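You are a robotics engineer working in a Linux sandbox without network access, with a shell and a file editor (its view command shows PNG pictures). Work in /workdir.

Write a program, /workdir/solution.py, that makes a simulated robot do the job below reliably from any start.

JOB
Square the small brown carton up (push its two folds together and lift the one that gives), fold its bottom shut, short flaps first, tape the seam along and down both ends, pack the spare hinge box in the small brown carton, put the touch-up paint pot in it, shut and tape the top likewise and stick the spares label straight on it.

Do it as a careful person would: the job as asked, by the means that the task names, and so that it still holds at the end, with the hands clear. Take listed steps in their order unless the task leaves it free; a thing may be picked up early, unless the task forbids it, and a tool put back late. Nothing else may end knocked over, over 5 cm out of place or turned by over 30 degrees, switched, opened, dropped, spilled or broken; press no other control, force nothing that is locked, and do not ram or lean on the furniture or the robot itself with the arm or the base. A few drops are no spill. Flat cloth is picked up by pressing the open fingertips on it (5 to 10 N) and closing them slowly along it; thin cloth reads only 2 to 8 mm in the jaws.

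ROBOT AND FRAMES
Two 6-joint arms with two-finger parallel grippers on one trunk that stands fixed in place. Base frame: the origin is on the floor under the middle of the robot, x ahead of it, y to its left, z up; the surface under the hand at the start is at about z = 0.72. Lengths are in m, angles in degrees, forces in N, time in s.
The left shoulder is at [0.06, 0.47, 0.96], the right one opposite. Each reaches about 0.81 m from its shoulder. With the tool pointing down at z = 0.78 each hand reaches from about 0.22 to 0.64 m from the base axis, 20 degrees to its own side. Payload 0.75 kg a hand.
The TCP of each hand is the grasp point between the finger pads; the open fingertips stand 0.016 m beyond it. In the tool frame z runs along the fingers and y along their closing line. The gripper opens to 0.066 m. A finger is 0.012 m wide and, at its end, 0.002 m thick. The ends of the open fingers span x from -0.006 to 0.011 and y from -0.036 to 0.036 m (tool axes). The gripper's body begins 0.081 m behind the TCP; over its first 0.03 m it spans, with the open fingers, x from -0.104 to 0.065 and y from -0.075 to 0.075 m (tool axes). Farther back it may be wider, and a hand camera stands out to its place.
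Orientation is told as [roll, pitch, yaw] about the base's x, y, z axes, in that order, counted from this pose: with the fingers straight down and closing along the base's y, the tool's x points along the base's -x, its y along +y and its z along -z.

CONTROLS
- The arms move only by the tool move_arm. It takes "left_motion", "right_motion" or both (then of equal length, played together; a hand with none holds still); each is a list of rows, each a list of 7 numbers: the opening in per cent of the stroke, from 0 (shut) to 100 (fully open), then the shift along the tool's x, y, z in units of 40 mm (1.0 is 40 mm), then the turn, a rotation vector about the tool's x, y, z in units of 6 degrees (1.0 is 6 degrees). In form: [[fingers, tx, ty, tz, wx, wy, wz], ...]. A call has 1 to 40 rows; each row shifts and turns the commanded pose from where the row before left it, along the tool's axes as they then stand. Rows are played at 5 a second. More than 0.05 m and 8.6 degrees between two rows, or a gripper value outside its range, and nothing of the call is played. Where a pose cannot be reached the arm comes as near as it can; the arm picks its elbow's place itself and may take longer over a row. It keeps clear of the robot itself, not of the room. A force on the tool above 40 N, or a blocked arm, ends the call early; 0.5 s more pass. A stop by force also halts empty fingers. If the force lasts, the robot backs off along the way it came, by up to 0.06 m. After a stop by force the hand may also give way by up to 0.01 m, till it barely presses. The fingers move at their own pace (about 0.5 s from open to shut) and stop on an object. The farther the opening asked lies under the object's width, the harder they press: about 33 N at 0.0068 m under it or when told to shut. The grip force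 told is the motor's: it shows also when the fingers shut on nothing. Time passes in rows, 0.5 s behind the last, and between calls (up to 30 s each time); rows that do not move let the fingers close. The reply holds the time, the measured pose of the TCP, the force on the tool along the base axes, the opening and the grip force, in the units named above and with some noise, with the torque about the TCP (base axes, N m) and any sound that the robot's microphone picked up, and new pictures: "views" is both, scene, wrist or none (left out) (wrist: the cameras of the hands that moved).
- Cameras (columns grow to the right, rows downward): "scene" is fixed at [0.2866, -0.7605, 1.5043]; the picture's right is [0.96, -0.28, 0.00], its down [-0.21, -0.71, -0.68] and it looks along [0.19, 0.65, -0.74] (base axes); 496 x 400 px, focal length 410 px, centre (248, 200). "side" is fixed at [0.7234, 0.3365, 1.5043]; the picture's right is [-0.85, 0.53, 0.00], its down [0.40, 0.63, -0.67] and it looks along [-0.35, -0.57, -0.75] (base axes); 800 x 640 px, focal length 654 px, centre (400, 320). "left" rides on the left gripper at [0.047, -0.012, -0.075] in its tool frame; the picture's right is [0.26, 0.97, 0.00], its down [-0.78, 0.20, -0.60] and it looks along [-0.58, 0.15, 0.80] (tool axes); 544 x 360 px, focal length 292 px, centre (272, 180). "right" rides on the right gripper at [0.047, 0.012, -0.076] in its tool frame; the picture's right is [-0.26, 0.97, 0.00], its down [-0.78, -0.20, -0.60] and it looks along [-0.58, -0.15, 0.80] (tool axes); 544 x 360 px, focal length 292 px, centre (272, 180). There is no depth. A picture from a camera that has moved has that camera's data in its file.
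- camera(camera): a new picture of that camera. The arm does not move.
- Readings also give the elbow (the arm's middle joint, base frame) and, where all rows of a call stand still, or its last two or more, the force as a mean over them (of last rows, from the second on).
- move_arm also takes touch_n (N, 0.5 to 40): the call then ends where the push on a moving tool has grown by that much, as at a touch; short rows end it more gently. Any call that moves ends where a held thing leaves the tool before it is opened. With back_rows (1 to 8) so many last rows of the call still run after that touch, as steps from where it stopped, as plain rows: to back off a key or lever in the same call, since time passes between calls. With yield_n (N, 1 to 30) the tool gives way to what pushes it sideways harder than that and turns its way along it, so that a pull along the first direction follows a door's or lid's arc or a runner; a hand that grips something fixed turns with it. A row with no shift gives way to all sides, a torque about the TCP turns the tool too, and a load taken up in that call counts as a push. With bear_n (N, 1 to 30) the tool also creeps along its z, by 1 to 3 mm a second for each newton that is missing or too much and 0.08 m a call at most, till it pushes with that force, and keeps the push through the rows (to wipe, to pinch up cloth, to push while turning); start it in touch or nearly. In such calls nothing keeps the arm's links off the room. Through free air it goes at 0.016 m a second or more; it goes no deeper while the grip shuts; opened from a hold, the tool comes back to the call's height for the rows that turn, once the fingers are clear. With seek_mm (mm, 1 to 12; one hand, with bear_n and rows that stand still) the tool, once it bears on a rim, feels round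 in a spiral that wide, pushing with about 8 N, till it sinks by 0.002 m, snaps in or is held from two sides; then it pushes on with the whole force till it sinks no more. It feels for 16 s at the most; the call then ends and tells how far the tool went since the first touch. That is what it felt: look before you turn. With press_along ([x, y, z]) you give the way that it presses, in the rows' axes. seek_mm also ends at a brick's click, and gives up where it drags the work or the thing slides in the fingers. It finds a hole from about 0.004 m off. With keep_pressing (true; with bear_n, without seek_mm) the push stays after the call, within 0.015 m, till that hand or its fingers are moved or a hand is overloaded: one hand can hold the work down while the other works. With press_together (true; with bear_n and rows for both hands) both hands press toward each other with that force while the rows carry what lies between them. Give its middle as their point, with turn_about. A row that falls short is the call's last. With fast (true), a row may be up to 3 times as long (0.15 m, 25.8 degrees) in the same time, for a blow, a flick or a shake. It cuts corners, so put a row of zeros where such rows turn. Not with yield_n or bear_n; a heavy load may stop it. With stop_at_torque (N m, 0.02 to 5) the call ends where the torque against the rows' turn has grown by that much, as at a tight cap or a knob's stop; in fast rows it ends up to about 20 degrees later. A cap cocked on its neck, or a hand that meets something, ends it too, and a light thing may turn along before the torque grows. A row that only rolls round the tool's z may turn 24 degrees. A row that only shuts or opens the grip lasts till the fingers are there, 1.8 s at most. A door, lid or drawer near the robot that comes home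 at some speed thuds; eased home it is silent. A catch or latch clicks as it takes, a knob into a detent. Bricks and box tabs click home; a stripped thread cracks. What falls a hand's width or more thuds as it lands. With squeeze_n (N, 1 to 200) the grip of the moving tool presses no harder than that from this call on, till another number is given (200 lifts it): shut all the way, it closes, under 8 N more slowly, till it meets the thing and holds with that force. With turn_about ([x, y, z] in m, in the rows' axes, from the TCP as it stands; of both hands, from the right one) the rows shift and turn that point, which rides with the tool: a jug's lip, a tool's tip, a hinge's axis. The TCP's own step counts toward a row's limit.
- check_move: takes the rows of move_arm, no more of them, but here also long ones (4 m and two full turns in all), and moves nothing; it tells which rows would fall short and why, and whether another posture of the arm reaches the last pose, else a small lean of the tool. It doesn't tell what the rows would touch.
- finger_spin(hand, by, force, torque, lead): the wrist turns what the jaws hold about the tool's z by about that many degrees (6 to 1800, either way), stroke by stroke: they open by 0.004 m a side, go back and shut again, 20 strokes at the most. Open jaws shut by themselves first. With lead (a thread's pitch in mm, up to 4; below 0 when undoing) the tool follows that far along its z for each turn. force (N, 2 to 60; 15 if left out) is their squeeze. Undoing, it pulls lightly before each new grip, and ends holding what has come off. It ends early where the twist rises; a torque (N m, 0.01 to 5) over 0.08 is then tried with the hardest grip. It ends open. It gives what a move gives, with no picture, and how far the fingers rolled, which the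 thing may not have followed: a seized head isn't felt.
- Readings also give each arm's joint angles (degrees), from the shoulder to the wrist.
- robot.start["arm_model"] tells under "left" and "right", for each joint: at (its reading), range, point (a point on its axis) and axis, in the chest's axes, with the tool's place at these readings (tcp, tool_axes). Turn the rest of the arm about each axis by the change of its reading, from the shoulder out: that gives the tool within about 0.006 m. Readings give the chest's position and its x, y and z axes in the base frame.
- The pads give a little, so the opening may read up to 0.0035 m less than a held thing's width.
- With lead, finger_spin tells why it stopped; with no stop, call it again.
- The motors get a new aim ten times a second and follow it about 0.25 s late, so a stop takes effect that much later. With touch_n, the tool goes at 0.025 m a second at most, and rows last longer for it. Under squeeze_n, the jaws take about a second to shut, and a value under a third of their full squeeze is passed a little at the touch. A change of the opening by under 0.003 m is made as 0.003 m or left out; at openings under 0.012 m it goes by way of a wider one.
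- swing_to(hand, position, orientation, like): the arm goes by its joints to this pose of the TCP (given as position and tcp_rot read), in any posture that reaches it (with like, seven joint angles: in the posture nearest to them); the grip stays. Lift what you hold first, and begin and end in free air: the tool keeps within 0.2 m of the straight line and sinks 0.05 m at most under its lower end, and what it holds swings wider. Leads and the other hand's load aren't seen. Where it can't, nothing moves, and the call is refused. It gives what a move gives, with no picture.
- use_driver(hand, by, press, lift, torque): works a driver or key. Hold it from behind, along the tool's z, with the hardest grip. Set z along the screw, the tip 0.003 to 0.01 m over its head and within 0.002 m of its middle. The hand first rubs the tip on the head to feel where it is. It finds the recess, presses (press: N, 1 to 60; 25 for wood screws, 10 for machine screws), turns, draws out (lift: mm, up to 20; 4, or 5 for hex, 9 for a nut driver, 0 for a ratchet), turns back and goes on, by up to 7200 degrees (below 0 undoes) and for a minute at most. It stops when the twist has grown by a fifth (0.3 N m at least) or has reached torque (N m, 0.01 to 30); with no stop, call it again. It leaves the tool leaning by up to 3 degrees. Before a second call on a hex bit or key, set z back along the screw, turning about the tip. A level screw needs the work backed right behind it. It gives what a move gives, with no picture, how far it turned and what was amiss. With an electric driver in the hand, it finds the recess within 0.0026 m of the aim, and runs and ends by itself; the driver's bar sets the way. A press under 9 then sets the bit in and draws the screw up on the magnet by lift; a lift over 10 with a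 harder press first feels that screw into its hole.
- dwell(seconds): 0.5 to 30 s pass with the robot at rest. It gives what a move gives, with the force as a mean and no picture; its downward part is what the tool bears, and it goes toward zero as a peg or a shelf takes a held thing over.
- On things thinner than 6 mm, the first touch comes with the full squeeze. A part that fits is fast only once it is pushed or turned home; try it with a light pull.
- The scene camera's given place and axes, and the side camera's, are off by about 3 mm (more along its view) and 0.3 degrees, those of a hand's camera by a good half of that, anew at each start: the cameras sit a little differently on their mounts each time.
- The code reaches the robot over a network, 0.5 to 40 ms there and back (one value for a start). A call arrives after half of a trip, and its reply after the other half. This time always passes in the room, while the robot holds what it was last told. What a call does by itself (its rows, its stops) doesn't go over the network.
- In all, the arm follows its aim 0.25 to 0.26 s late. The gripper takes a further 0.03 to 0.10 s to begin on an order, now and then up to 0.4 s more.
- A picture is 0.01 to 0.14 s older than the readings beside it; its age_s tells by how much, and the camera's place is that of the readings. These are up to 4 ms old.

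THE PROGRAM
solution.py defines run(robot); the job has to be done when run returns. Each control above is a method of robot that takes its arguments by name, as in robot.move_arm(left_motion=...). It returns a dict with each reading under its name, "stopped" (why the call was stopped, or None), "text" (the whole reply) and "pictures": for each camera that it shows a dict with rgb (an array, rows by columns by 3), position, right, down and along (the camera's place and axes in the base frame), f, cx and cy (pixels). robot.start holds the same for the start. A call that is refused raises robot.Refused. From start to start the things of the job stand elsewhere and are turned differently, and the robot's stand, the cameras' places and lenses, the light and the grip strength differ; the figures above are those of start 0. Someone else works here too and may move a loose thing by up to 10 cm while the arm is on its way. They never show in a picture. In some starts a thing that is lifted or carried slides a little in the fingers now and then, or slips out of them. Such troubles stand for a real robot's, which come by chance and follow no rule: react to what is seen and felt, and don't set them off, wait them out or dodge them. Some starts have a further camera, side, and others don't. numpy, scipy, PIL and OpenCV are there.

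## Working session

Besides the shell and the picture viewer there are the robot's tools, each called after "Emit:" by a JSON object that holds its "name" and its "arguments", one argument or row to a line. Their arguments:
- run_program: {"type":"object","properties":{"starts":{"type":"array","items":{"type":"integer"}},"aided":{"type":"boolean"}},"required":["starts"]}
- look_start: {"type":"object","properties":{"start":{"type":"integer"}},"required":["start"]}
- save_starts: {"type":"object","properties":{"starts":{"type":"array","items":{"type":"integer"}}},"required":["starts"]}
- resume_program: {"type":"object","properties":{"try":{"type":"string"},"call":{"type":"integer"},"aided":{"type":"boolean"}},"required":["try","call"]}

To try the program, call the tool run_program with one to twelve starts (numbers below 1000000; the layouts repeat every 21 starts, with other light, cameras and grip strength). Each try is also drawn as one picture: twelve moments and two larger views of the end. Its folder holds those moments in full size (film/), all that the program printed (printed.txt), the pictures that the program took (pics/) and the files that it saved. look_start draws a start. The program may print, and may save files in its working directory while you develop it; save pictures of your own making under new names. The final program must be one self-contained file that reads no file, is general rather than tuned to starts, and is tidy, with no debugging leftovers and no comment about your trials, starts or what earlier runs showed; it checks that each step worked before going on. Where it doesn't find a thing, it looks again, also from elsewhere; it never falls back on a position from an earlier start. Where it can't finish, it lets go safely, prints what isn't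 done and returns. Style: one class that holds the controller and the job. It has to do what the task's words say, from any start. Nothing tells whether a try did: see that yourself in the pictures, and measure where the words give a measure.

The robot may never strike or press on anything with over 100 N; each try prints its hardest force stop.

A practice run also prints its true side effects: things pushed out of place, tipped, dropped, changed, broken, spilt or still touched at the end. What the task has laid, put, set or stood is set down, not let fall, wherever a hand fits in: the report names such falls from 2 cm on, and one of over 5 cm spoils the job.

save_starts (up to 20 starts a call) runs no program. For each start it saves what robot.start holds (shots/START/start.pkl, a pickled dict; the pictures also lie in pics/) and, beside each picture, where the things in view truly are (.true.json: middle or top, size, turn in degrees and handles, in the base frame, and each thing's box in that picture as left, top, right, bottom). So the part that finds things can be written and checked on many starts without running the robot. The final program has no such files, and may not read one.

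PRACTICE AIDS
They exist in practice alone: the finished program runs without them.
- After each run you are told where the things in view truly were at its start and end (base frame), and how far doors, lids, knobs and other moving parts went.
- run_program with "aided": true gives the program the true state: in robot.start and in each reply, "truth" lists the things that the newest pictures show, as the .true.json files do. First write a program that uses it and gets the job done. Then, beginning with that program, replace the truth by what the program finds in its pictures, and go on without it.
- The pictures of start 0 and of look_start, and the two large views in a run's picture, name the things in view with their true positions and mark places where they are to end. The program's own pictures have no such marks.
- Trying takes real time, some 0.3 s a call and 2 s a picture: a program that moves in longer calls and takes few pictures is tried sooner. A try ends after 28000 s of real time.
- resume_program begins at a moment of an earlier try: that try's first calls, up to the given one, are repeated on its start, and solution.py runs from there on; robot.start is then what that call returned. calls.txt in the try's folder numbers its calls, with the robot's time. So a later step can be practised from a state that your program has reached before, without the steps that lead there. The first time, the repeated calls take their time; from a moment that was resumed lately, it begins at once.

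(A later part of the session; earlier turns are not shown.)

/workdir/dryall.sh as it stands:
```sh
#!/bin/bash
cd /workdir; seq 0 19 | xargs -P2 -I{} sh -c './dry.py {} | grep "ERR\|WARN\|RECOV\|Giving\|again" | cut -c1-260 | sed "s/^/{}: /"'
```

```bash
cd /workdir && cat src/q_flaps.py
```

```text
    # ----- flaps

    def on_flap(self, place, side, along, radius, fold):
        """A point in the middle of the thickness of the left (side 1) or right (side -1) long flap."""
        across = SHORT / 2 + 0.0005 - radius * sind(fold)
        return at(place, along, side * across, self.rim + 0.001 + radius * cosd(fold))

    def flap_grip(self, hand, place, spread):
        """A hand's grip from above on the long flap on its side; spread moves it toward the hand's end."""
        a = axes(place)[0]
        side, lean = (1, -30 - 160 * spread) if hand == 'left' else (-1, 15)
        point = self.on_flap(place, side, -side * spread, 0.069, self.flaps[1 + side])
        return point, frame(-Z * cosd(lean) - a * sind(lean), x=-a)

    def grip_flaps(self, hands, spread, later=()):
        """Takes hold of the long flaps, in postures that last through the later places."""
        grips = {hand: self.flap_grip(hand, self.place, spread) for hand in hands}
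        later = [{hand: self.flap_grip(hand, place, spread) for hand in hands} for place in later]
        self.travel(**ways(both(grips, backed, 0.07), grips, *later), grip={hand: OPEN for hand in hands})
        self.move(0.6, **grips)
        self.settle(*hands)
        self.fingers(**{hand: SHUT for hand in hands})
        return all(0.001 < self.opening(hand) < 0.008 for hand in hands)

    def working_place(self):
        """Where the standing carton is best folded and taped: the gun has room, and the arms reach, at both ends."""
        def guns(place):
            return [gun_at(place, along, self.rim - 0.043, slope)
                    for along, slope in ((LONG / 2 + 0.025, 102), (-LONG / 2 - 0.025, 34))]

        def bulk(place):
            return [balls_on(standing_panels(place, self.rim, np.zeros(4)))] + [
                np.vstack([placed_balls(gun, GUN_BALLS), balls_at(compose(gun, GUN_GRASP), 0.02)])
                for gun in guns(place)]

        def spare_reach(place):
            return min(elbow_bend('left', self.astride('left', place, 0.101, 0.003)) - 52,
                       *[elbow_bend('right', compose(gun, GUN_GRASP)) - 74 for gun in guns(place)])

        return self.roomiest(vec(0.36, -0.09, -30), bulk, np.arange(-2, 3) / 100, (-0.02, -0.01, 0, 0.01), (-4, 0, 4),
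                             spare_reach)

    def turn_by_flaps(self, to):
        """Carries the standing carton by its long flaps, just clear of the table, to a place."""
        places = places_between(self.place, to, 6)
        spread = 0.075 if self.place[2] < -50 else 0.03
        if self.grip_flaps(HANDS, spread, places):
            stops = [{hand: shifted(self.flap_grip(hand, place, spread), Z * 0.008) for hand in HANDS}
                     for place in places]
            self.move(0.5, **ways(*stops, both(stops[-1], shifted, -Z * 0.009)), rest=1)
            self.place = to
        self.let_go(*HANDS)

    def astride(self, hand, place, along, height, tilt=12):
        """A hand's fingers one behind the other over the carton's end on its side, from the short flap's hinge."""
        end = -1 if hand == 'left' else 1
        point = at(place, end * along, end * 0.01 * (tilt < 20), self.rim - 0.003 + height)
        return fingertip(point, leaning(-axes(place)[1] * end, tilt))

    def fold_short_flaps(self):
        """Folds each short flap down into the carton and pinches it toward its wall: it then springs back only
        as far as level, and is pinched closer if it does not. The other hand holds the opposite end meanwhile."""
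        def astride(hand, *stop):
            return self.astride(hand, self.place, *stop)

        def poses(hand):
            arc = [(0.153 - 0.052 * sind(fold) + 0.004 * cosd(fold), 0.058 * cosd(fold) + 0.003 * sind(fold))
                   for fold in (-25, 0, 25, 50, 70, 90)]
            return [astride(hand, *stop) for stop in [(0.175, 0.11, 28)] + arc + [(0.101, -0.05)]]

        gap = 0.023 if self.flaps[1::2].max() < 15 else 0.015
        over, on = astride('right', 0.122, 0.11), astride('right', 0.122, 0.025)
        self.travel(left=poses('left'), right=[over, on] + poses('right'), grip=dict(left=OPEN, right=OPEN))
        if self.flaps[3] < 15:
            self.move(0.7, right=on)
            self.fingers(right=SHUT)
        for hand in HANDS:
            if hand == 'right':
                self.fingers(right=OPEN)
                self.move(0.8, right=[over, poses(hand)[0]])
            self.move(0.6, **{hand: poses(hand)[1:-1]})
            self.move(0.4, **{hand: poses(hand)[-1]})
            pinch = astride(hand, END - gap / 2, -0.052)
            if not self.move(0.06, **{hand: pinch}, grip={hand: OPEN * gap / 0.066}, gradually=True, rest=3):
                self.move(0.2, **{hand: pinch}, rest=2)
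        self.call('dwell', seconds=3)
        self.move(0.12, **{hand: astride(hand, 0.108, -0.05) for hand in HANDS}, grip=dict(left=OPEN, right=OPEN),
                  gradually=True)
        self.move(0.7, **{hand: [astride(hand, 0.108, 0.03), astride(hand, 0.12, 0.11, 28)] for hand in HANDS})
        self.flaps[1::2] = 92

    def folding(self, side, fold):
        """A hand's fingertips on the outside of the left (side 1) or right (side -1) long flap."""
        b, radius = axes(self.place)[1], np.interp(fold, [0, 90], [0.068, 0.062])
        point = self.on_flap(self.place, side, -0.02 if side > 0 else 0.03, radius, fold)
        return fingertip(point + (b * side * cosd(fold) + Z * sind(fold)) * 0.003,
                         leaning(rot(Z, 35) @ b if side > 0 else -b, 42), x=-0.005 * np.clip((48 - fold) / 10, -1, 1))

    def fold_long_flap(self, hand):
        """Folds the long flap on a hand's side shut and keeps it down."""
        side = 1 if hand == 'left' else -1
        arc = [self.folding(side, fold) for fold in np.linspace(min(self.flaps[1 + side], 60) - 22, 90, 7)]
        self.travel(**{hand: [shifted(arc[0], (Z + axes(self.place)[1] * side) * 0.02)] + arc},
                    grip={hand: SHUT if side > 0 else OPEN})
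        inward = -axes(self.place)[1] * side
        # The left hand, which holds the other flap while the right one is folded, leans against the push.
        self.move(0.6, **{hand: arc[1]})
        self.move(0.5, **{hand: arc[2:4]}, push={'left': -inward * 4, hand: inward * 4})
        self.move(0.5, **{hand: arc[4:]}, push={'left': inward * 0, hand: -Z * 4})
        self.move(push={hand: -Z * 6}, rest=2)
        if self.pose(hand)[0][2] > arc[-1][0][2] + 0.012:
            self.flaps[1::2] = 60
            raise Mishap(f'the {hand} flap does not shut over the short ones')
        self.flaps[1 + side] = 90

    def on_seam(self):
        """The left hand's pose that holds both long flaps down, near the near end."""
        toward = rot(Z, -45) @ -axes(self.place)[0]
        return fingertip(at(self.place, -0.07, 0, self.rim + 0.003), leaning(toward, 40), x=0.005)

    def fold_long_flaps(self):
        """Folds the right long flap and then the left one; the left hand ends holding both down."""
        if self.flaps[2] < 20 and not self.grip_flaps(['left'], 0.02):
            raise Mishap('the left flap cannot be held')
        self.fold_long_flap('right')
        if self.flaps[2] < 20:
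            self.let_go('left')
        self.see_carton('left')
        self.fold_long_flap('left')
        b, hold = axes(self.place)[1], self.on_seam()
        clear = shifted(self.folding(1, 30), Z * 0.04 + b * 0.02)
        self.move(0.7, left=[self.folding(1, 70), self.folding(1, 40), clear], push=dict(left=b * 0))
        self.move(0.8, left=shifted(hold, Z * 0.08 + b * 0.02), grip=dict(left=OPEN))
        self.move(0.5, left=[shifted(hold, Z * 0.04 + b * 0.01), hold], push=dict(left=-Z * 5), rest=2)
        self.move(0.6, right=[self.folding(-1, 70), shifted(self.folding(-1, 70), (Z - b) * 0.06)],
                  push=dict(right=b * 0))
        self.see_carton('right')

    def shut_flaps(self):
        """Folds the upper flaps, the short ones first. The left hand ends holding them down."""
        to = self.working_place()
        for _ in range(4):
            if self.flaps[::2].max() < 20 and not self.is_at(to, 0.02, 6):
                self.turn_by_flaps(to)
            elif not self.is_at(to, 0.035, 9, along=0.06):
                self.slide(to, 90, SHORT / 2 + 0.002, self.rim - 0.06)
            else:
                break
            self.see_carton(*HANDS)
        else:
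            raise Mishap('the carton cannot be brought to its place')
        for _ in range(2):
            if self.flaps[1::2].min() < 82:
                self.fold_short_flaps()
                self.see_carton(*HANDS)
        self.flaps[1::2] = np.maximum(self.flaps[1::2], 90)
        if self.flaps[::2].min() < 85:
            self.fold_long_flaps()
        else:
            hold = self.on_seam()
            self.travel(left=[shifted(hold, Z * 0.06), hold], grip=dict(left=OPEN))
            self.move(0.5, left=hold, push=dict(left=-Z * 5), rest=2)
```

Emit:
{"name": "resume_program", "arguments": {
  "try": "085_start19",
  "call": 133,
  "aided": true
}}

```text
start 19: the program ran to its end; ended at 368 s after 52 calls; force stops 0; side effects: spares carton back bottom is still touched; spares carton front bottom is still touched; picture: runs/087_start19/film.png
truly, at the start (base frame, m): spare hinge box middle [0.42, -0.46, 0.741], turned 0.0 degrees; small brown carton inside top [0.365, -0.105, 0.808], turned -90.0 degrees; touch-up paint pot middle [0.54, -0.46, 0.748], turned -90.0 degrees; spares label middle [0.494, 0.11, 0.795], turned -90.0 degrees; small brown carton left bottom flap middle [0.32, -0.07, 0.729], turned to 0.0 degrees (shut 90.0, open 0.0); small brown carton left wall middle [0.41, -0.07, 0.729], turned to 2.0 degrees (shut 90.0, open 0.0); small brown carton front bottom flap middle [0.316, -0.105, 0.722], turned to 0.0 degrees (shut 90.0, open 0.0); label feeder middle [0.52, 0.11, 0.757], turned -90.0 degrees; small brown carton left top flap middle [0.5, -0.07, 0.729], turned to 0.0 degrees (shut 90.0, open 0.0); small brown carton front top flap middle [0.504, -0.105, 0.722], turned to 0.0 degrees (shut 90.0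, open 0.0); small brown carton back wall middle [0.41, -0.275, 0.732], turned to 178.0 degrees (shut 90.0, open 0.0); small brown carton right wall middle [0.41, -0.31, 0.725], turned to 2.0 degrees (shut 90.0, open 0.0); small brown carton back bottom flap middle [0.316, -0.275, 0.732], turned to 0.0 degrees (shut 90.0, open 0.0); small brown carton right bottom flap middle [0.32, -0.31, 0.725], turned to -0.0 degrees (shut 90.0, open 0.0); small brown carton right top flap middle [0.5, -0.31, 0.725], turned to -0.0 degrees (shut 90.0, open 0.0); small brown carton back top flap middle [0.504, -0.275, 0.732], turned to 0.0 degrees (shut 90.0, open 0.0)
truly, at the end (base frame, m): small brown carton middle [0.302, -0.151, 0.856], turned -27.0 degrees; spare hinge box middle [0.42, -0.46, 0.741], turned 0.0 degrees; small brown carton inside top [0.342, -0.074, 0.901], turned -27.0 degrees; touch-up paint pot middle [0.54, -0.46, 0.748], turned -90.0 degrees; spares label middle [0.494, 0.11, 0.795], turned -90.0 degrees; small brown carton left bottom flap middle [0.273, -0.04, 0.896], turned to 99.1 degrees (shut 90.0, open 0.0); small brown carton left wall middle [0.236, -0.019, 0.856], turned to 88.4 degrees (shut 90.0, open 0.0); small brown carton back bottom flap middle [0.366, -0.037, 0.907], turned to 90.4 degrees (shut 90.0, open 0.0); small brown carton front bottom flap middle [0.322, -0.113, 0.907], turned to 90.6 degrees (shut 90.0, open 0.0); small brown carton back wall middle [0.386, 0.001, 0.856], turned to 91.6 degrees (shut 90.0, open 0.0); small brown carton right bottom flap middle [0.415, -0.11, 0.9], turned to 93.8 degrees (shut 90.0, open 0.0); small brown carton left top flap middle [0.236, -0.019, 0.766], turned to 0.0 degrees (shut 90.0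, open 0.0); small brown carton back top flap middle [0.386, 0.001, 0.763], turned to -0.0 degrees (shut 90.0, open 0.0); small brown carton front top flap middle [0.304, -0.149, 0.763], turned to 3.4 degrees (shut 90.0, open 0.0); small brown carton right wall middle [0.452, -0.131, 0.856], turned to 88.4 degrees (shut 90.0, open 0.0); small brown carton right top flap middle [0.452, -0.131, 0.766], turned to -0.0 degrees (shut 90.0, open 0.0)
truly, parts that move: small brown carton left bottom flap turns from 90 (shut) to 0 (open) degrees: 0 at the start, 0 to 162.2 on the way, 99.1 at the end; small brown carton left wall turns from 90 (shut) to 0 (open) degrees: 2 at the start, 2 to 135 on the way, 88.4 at the end; small brown carton front bottom flap turns from 90 (shut) to 0 (open) degrees: 0 at the start, -3.2 to 90.6 on the way, 90.6 at the end; small brown carton left top flap turns from 90 (shut) to 0 (open) degrees: 0 at the start, 0 to 0 on the way, 0 at the end; small brown carton front top flap turns from 90 (shut) to 0 (open) degrees: 0 at the start, 0 to 3.4 on the way, 3.4 at the end; small brown carton back wall turns from 90 (shut) to 0 (open) degrees: 178 at the start, 45 to 178 on the way, 91.6 at the end; small brown carton right wall turns from 90 (shut) to 0 (open) degrees: 2 at the start, 2 to 135 on the way, 88.4 at the end; small brown carton back bottom flap turns from 90 (shut) to 0 (open) degrees: 0 at the start, -2.5 to 90.4 on the way, 90.4 at the end
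SHORT [-1 105 -2 106]
LONG [91 99 90 94]
```

```bash
cd /workdir && cat dev/dev.py dev/x.py mk.py && ./mk.py dev/x.py && timeout 560 ./dryall.sh
```

```text
import pickle, base64, traceback, copy, time
np.set_printoptions(precision=3,suppress=True,linewidth=200)
NAMES=dict(box='spare hinge box',pot='touch-up paint pot',gun='red tape gun',feeder='spares label',leaflet='carton leaflet')
def I(v,k=1): return '['+' '.join(str(int(round(x*k))) for x in v)+']'
def PL(p): return I((p[0]*1000,p[1]*1000,*p[2:]))
QS=[]
_fit,_flap_fold,_tape_shows=fit,flap_fold,tape_shows
def fit(*a,**k):
    r=_fit(*a,**k); QS.append(r[1]); return r
FF=[]
def flap_fold(*a):
    r=_flap_fold(*a); FF.append(f'{a[-1]}:{r[0]}/{r[1]*100:.0f}'); return r
SO=[]; FT=[]; _fit_thing=fit_thing
def fit_thing(lie,views,near=None,walls=None):
    if not views or DRY: return near,0
    r=_fit_thing(lie,views,near,walls); FT.append(f'{r[1]*100:.0f}'); return r
DRY=[]
def tape_shows(*a):
    r=_tape_shows(*a); SO.append(r); return r
class Dev(Job):
    def __init__(s,robot):
        s.T={}; s.n=0; s.states={}; s.shots=[]; s.trace=open('trace.txt','w'); s.dry=type(robot).__name__=='R'; s.stage=0; DRY.extend([1]*s.dry)
        Job.__init__(s,robot)
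        if STATE: s.__dict__.update(min((pickle.loads(base64.b64decode(x)) for x in STATE),key=lambda d:abs(d.get('time',0)-robot.start['time_s'])*(('time' in d))+sum(np.abs(d['goal'][h]-s.joints(h)).sum() for h in HANDS)+100*norm(vec(*d['T']['C']['centre'])-next((vec(*t['centre']) for t in robot.start.get('truth',[]) if t['name']=='small brown carton'),vec(*d['T']['C']['centre'])))))
        s.truth(robot.start); s.aided=bool(robot.start.get('truth'))
    def note_(s,*a,loud=False):
        print(f'#{s.n}',*a,file=s.trace,flush=True)
        if loud: print(f'#{s.n}',*a)
    def truth(s,r):
        for t in r.get('truth') or []: s.T[t['name'].replace('small brown carton','C')]=t
    def snap(s): s.states[s.n]=pickle.dumps({k:v for k,v in s.__dict__.items() if k not in('robot','reply','states','views','shots','trace','dry','aided')})
    def where(s,n=1):
        f=[f for f in traceback.extract_stack() if f.name not in('call','play','move','shift','travel','swing','settle','fingers','look','where','look_at','<listcomp>','see_carton','roll_to','bear_on','pick_out','let_go','take_route','send')]
        return ' '.join(f'{g.name}:{g.lineno}' for g in f[-n:])
    def call(s,control,**kw):
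        r=Job.call(s,control,**kw); s.n+=1; s.time=s.reply['time_s']; s.truth(r)
        if r['stopped']: s.note_('STOP',s.where(),r['stopped'][:90],loud='fold_short' not in s.where() or 'left the tool' not in r['stopped'])
        for l in r['text'].split('\n'):
            if 'joints allow' in l: pass
            elif l.split(':')[0] not in KNOWN and not l.startswith(('left_','right_','stopped')):
                s.note_('TEXT',s.where(),l[:140],loud='rip' not in l and 'snap' not in l)
        if control=='move_arm' and not s.dry:
            e=lambda h:h[0].upper()+I(s.pose(h)[0]-s.aim(h)[0],1000)+I(s.force(h)) if h+'_motion' in kw else ''
            s.note_(s.where(),s.brief(),*map(e,HANDS),s.extra())
        s.snap(); return r
    def roomiest(s,best,bulk,*a):
        p=Job.roomiest(s,best,bulk,*a); f=traceback.extract_stack()[-2]; s.note_('room',f.name,PL(p),I([s.gap([b]) for b in bulk(p)],1000)); return p
    def brief(s):
        T=s.T; C=T.get('C')
        if not C or 'C left wall' not in T: return ''
        return f"C{I(C['centre'],1000)} {C['yaw']:.0f} t{C['tilt']:.0f} w{T['C left wall']['now']:.0f}"
    def play(s,*a,**k):
        ok=Job.play(s,*a,**k); s.snap()
        if s.dry:
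            for h,qs in a[0].items():
                if len(qs) and min(q[2] for q in qs)<52 and 'survey' not in s.where(): print('WARN q3',h,round(min(q[2] for q in qs)),s.where())
        return ok
    def persist(s,step,*a):
        s.stage+=1; s.note_('STEP',step.__name__,*a,f"t={s.reply['time_s']:.0f}"); return Job.persist(s,step,*a)
    def recover(s):
        import sys
        s.note_('RECOVER',[f'{f.name}:{f.lineno}' for f in traceback.extract_tb(sys.exc_info()[2])[1:]],s.brief(),loud=True)
        if s.dry: raise RuntimeError('dry mishap')
        Job.recover(s)
    def keep(s,kind,views,**more):
        if s.dry: return
        V=[{k:(cv2.imencode('.png',v[k])[1] if k in('rgb','free') else v[k]) for k in v if k!='features' and k[0]!='edges'} for v in views]
        st={k:copy.deepcopy(s.__dict__.get(k)) for k in('place','shear','lying','rim','flaps','things','error')}
        s.shots.append(dict(kind=kind,n=s.n,views=V,T=copy.deepcopy(s.T),state=st,**more))
    def true_thing(s,name):
        t=s.T[NAMES[name]]; p=vec(*t['centre'][:2],t['yaw']); return moved(p,.036,.009) if name=='gun' else p
    def thing_err(s,name,place):
        if NAMES[name] not in s.T: return np.zeros(3)
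        e=place-s.true_thing(name); e[2]=wrap(e[2],dict(box=180,pot=1).get(name,360)); return e
    def true_carton(s):
        T=s.T; C=T['C']; shear=T['C left wall']['now']
        if C['tilt']<30 or C['tilt']>150: return dict(lying=True,place=vec(*C['centre'][:2],wrap(C['yaw']+90)),shear=shear)
        g=lambda k:vec(*T['C '+k]['centre']); l,r=g('left wall'),g('right wall'); m=(l+r)/2
        a=(r-l)*vec(1,1,0); sign=1 if a[0]-a[1]>0 else -1; a=a*sign
        up='bottom' if g('back bottom flap')[2]>g('back top flap')[2] else 'top'
        side=lambda k:(g('back wall')-m)@np.cross(Z,a)>0
        order=['back' if not side(0) else 'front','left' if sign>0 else 'right','back' if side(0) else 'front','right' if sign>0 else 'left']
        return dict(lying=False,place=vec(*m[:2],heading(a)),shear=shear,rim=HIGH_RIM if m[2]>.82 else LOW_RIM,flaps=vec(*[T[f'C {k} {up} flap']['now'] for k in order]))
    def calibrate(s,views):
        n=Job.calibrate(s,views); s.keep('survey',views); s.note_('cal',n,*[s.error[h][6:12].round(1) for h in HANDS]); return n
    def see_all(s):
        if s.dry:
            s.survey(); s.__dict__.update(s.true_carton()); s.note_carton()
            for n in NAMES:
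                if NAMES[n] in s.T: s.note(n,s.true_thing(n))
            s.spare_place=s.things['box']
            return
        Job.see_all(s); s.snap()
        if s.aided: s.note_('all',PL(s.place-s.true_carton()['place']),*[n+PL(s.thing_err(n,p)) for n,p in sorted(s.things.items())],loud=True)
    def find_flat_carton(s,views):
        z=s.error['left'][14]; ok=Job.find_flat_carton(s,views); s.note_('level',round(s.error['left'][14]-z,1),I(QS,100)); return ok
    def fit_carton(s,views,spans):
        if s.dry: return vec(*s.place,s.shear),1
        if spans[0]<.03 or spans[0]>.2: s.keep('carton',views)
        x,q=Job.fit_carton(s,views,spans); s.cq=s.__dict__.get('cq',[])[-2:]+[q]; return x,q
    def see_carton(s,*hands,**k):
        guess=s.place; s.cq=[]; FF.clear(); Job.see_carton(s,*hands,**k); s.snap()
        if s.dry: return
        out=['see',s.where(),PL(s.place),round(s.shear),'off',PL(s.place-guess),'q',I(s.cq,100),*FF]; loud=False
        if s.aided:
            t=s.true_carton(); e=s.place-t['place']; out+=['err',PL(e),round(t['shear']),I(t.get('flaps',[]))]
            loud=norm(e[:2])>.012 or abs(e[2])>3 or (s.lying and abs(s.shear-t['shear'])>4) or len(s.cq)>2 or norm((s.place-guess)[:2])>.03
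            if not s.lying and not t['lying'] and np.abs(np.minimum(s.flaps,90)-np.minimum(t['flaps'],90)).max()>10: loud=True
        s.note_(*out,loud=loud)
    def pick_out(s,name,views,near,*a):
        if s.dry: return True
        s.keep(name,views); FT.clear(); ok=Job.pick_out(s,name,views,near,*a); e=s.thing_err(name,s.things[name]); t=s.T.get(NAMES[name],{})
        s.note_('thing',s.where(2),s.lie[name],len(views),*FT,'err'+PL(e),f"t{t.get('tilt')}",loud=not ok or s.lie[name]!=name or s.aided and (norm(e[:2])>.013 or abs(e[2])>5)); s.snap()
        return ok
    def still_there(s,name,hand):
        if s.dry: return True
        ok=Job.still_there(s,name,hand); s.note_('still',name,round(QS[-1],2),PL(s.thing_err(name,s.things[name])),loud=QS[-1]<.26); return ok
    def pose(s,hand): return s.aim(hand) if s.dry and s.held['right']=='gun' and hand in s.goal else Job.pose(s,hand)
    def true_in_hand(s):
        g=s.T['red tape gun']; ce=vec(*g['centre']); hd=vec(*g['handles'][0]); p,R=s.pose('right'); v=-R[:,1]
        u=unit(ce-hd-v*.017); v=unit(v-u*(u@v)); return compose(inverse((p,R)),(ce+u*.036+v*.009,np.column_stack([u,v,np.cross(u,v)])))
    def hold_gun(s,in_hand):
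        if not s.held['right'] and not s.dry: s.keep('gun closed',[s.look('right')],in_hand=s.true_in_hand() if s.aided else None,got=in_hand)
        Job.hold_gun(s,in_hand)
    def see_gun_in_hand(s):
        if s.dry:
            import os
            s.hold_gun(compose((np.zeros(3),rot(Y,float(os.environ.get('DROOP',0)))),inverse(GUN_GRASP))); return
        V=[s.look(n) for n in ('right','left','scene')]; h=s.true_in_hand() if s.aided else None
        s.keep('gun held',V,in_hand=h,tool=s.pose('right')); Job.see_gun_in_hand(s); s.snap()
        f=lambda h:I(inverse(h)[0],1000)+f' {np.degrees(np.arcsin(h[1][2,0])):.1f}'
        s.note_('gun in hand',f(s.in_hand),*(['true',f(h),'roller err',I(h[1].T@(s.in_hand[0]+s.in_hand[1]@ROLLER-h[0]-h[1]@ROLLER),1000)] if s.aided else []),loud='tape_far' in s.where(2))
    def taped_at(s,along):
        ok=Job.taped_at(s,along); s.note_('tape',along,round(SO[-1],2),loud=not ok and not s.dry); return ok or s.dry
    def label_in(s,views,pose,k):
        if s.dry: return 0,.19
        if not s.label_laid: s.keep('label held',views)
        r=Job.label_in(views,pose,k); s.note_('label',round(r[0],1),round(r[1],2),s.extra() if s.label_laid else '',loud=s.label_laid); return r
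    def span(s):
        d=Job.span(s); s.note_('span',round(d*1000)); return d+(.1 if s.dry and 'pinch' in s.where(2) else 0)
    def extra(s):
        if s.lying or 'C right wall' not in s.T: return ''
        try: t=s.true_carton()
        except KeyError: return ''
        if t['lying']: return ''
        out=PL(t['place'])+I(t['flaps']); loc=lambda p:I(rot(Z,-t['place'][2])@(p-at(t['place'],height=t['rim']+.0022)),1000)
        if s.held.get('right')=='gun':
            h=s.true_in_hand(); ce,Rg=compose(s.pose('right'),h)
            out+=' roller'+loc(ce+Rg@ROLLER)+f' GAM{np.degrees(np.arcsin(h[1][2,0])):.0f} m'+I(s.roller(),1000)+f" F{s.pushing('right',-axes(s.place)[0]):.1f} Z{s.pushing('right',-Z):.1f}/{-(s.aim('right')[1]@s.press['right'])[2]:.0f} B{np.degrees(np.arcsin(-Rg[2,0])):.0f}"
        elif s.held.get('right'):
            g=s.T[NAMES[s.held['right']]]; ce=vec(*g['centre']); p,R=s.pose('right'); out+=' at'+loc(ce)+' inhand'+I(R.T@(ce-p),1000)+f" t{g['tilt']}"
        if s.held.get('left') or 'label' in s.way_back:
            g=s.T['spares label']; ce=vec(*g['centre']); p,R=s.pose('left'); out+=' label'+loc(ce)+' inhand'+I(R.T@(ce-p),1000)+f" y{g['yaw']} t{g['tilt']}"
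        return out
KNOWN={'stops so far','time_s','chest position','chest axes','taken'}
def run(robot):
    c=Dev(robot)
    try: experiment(c)
    except Exception as e: print('ERROR',[f'{f.name}:{f.lineno}' for f in traceback.extract_tb(e.__traceback__)[1:]],repr(e))
    if not c.dry: pickle.dump(c.states,open('states.pkl','wb')); pickle.dump(c.shots,open('shots.pkl','wb'))
    c.trace.close()
def experiment(c):
    if STATE:
        skip=[c.stage-1]; persist=c.persist; c.see_all=lambda:None; c.stage=0
        def later(*a):
            if skip[0]>0: skip[0]-=1; c.stage+=1
            else: persist(*a)
        Dev.persist_,Dev.persist=Dev.persist,lambda s,*a:later(*a); persist=lambda *a:Dev.persist_(c,*a); del c.see_all; Dev.see_all=lambda s:None
    c.work()
#!/usr/bin/env python3
"""mk.py exp1.py [exp2.py ...] [@try:call]  -> solution.py (dev build)"""
import sys,glob,pickle,base64
src=''.join(open(f).read() for f in sorted(glob.glob('/workdir/src/[a-y]_*.py')))
state=[]; files=[]
for a in sys.argv[1:]:
    if a[0]=='@':
        t,n=a[1:].split(':'); d=glob.glob(f'/workdir/runs/{t}*')[0]
        state.append(base64.b64encode(pickle.load(open(d+'/states.pkl','rb'))[int(n)]).decode()); print(d)
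    else: files.append(a)
out=src+f'\nSTATE={state!r}\n'+open('/workdir/dev/dev.py').read()+''.join(open(f).read() for f in files)
compile(out,'solution.py','exec'); open('/workdir/solution.py','w').write(out)
```

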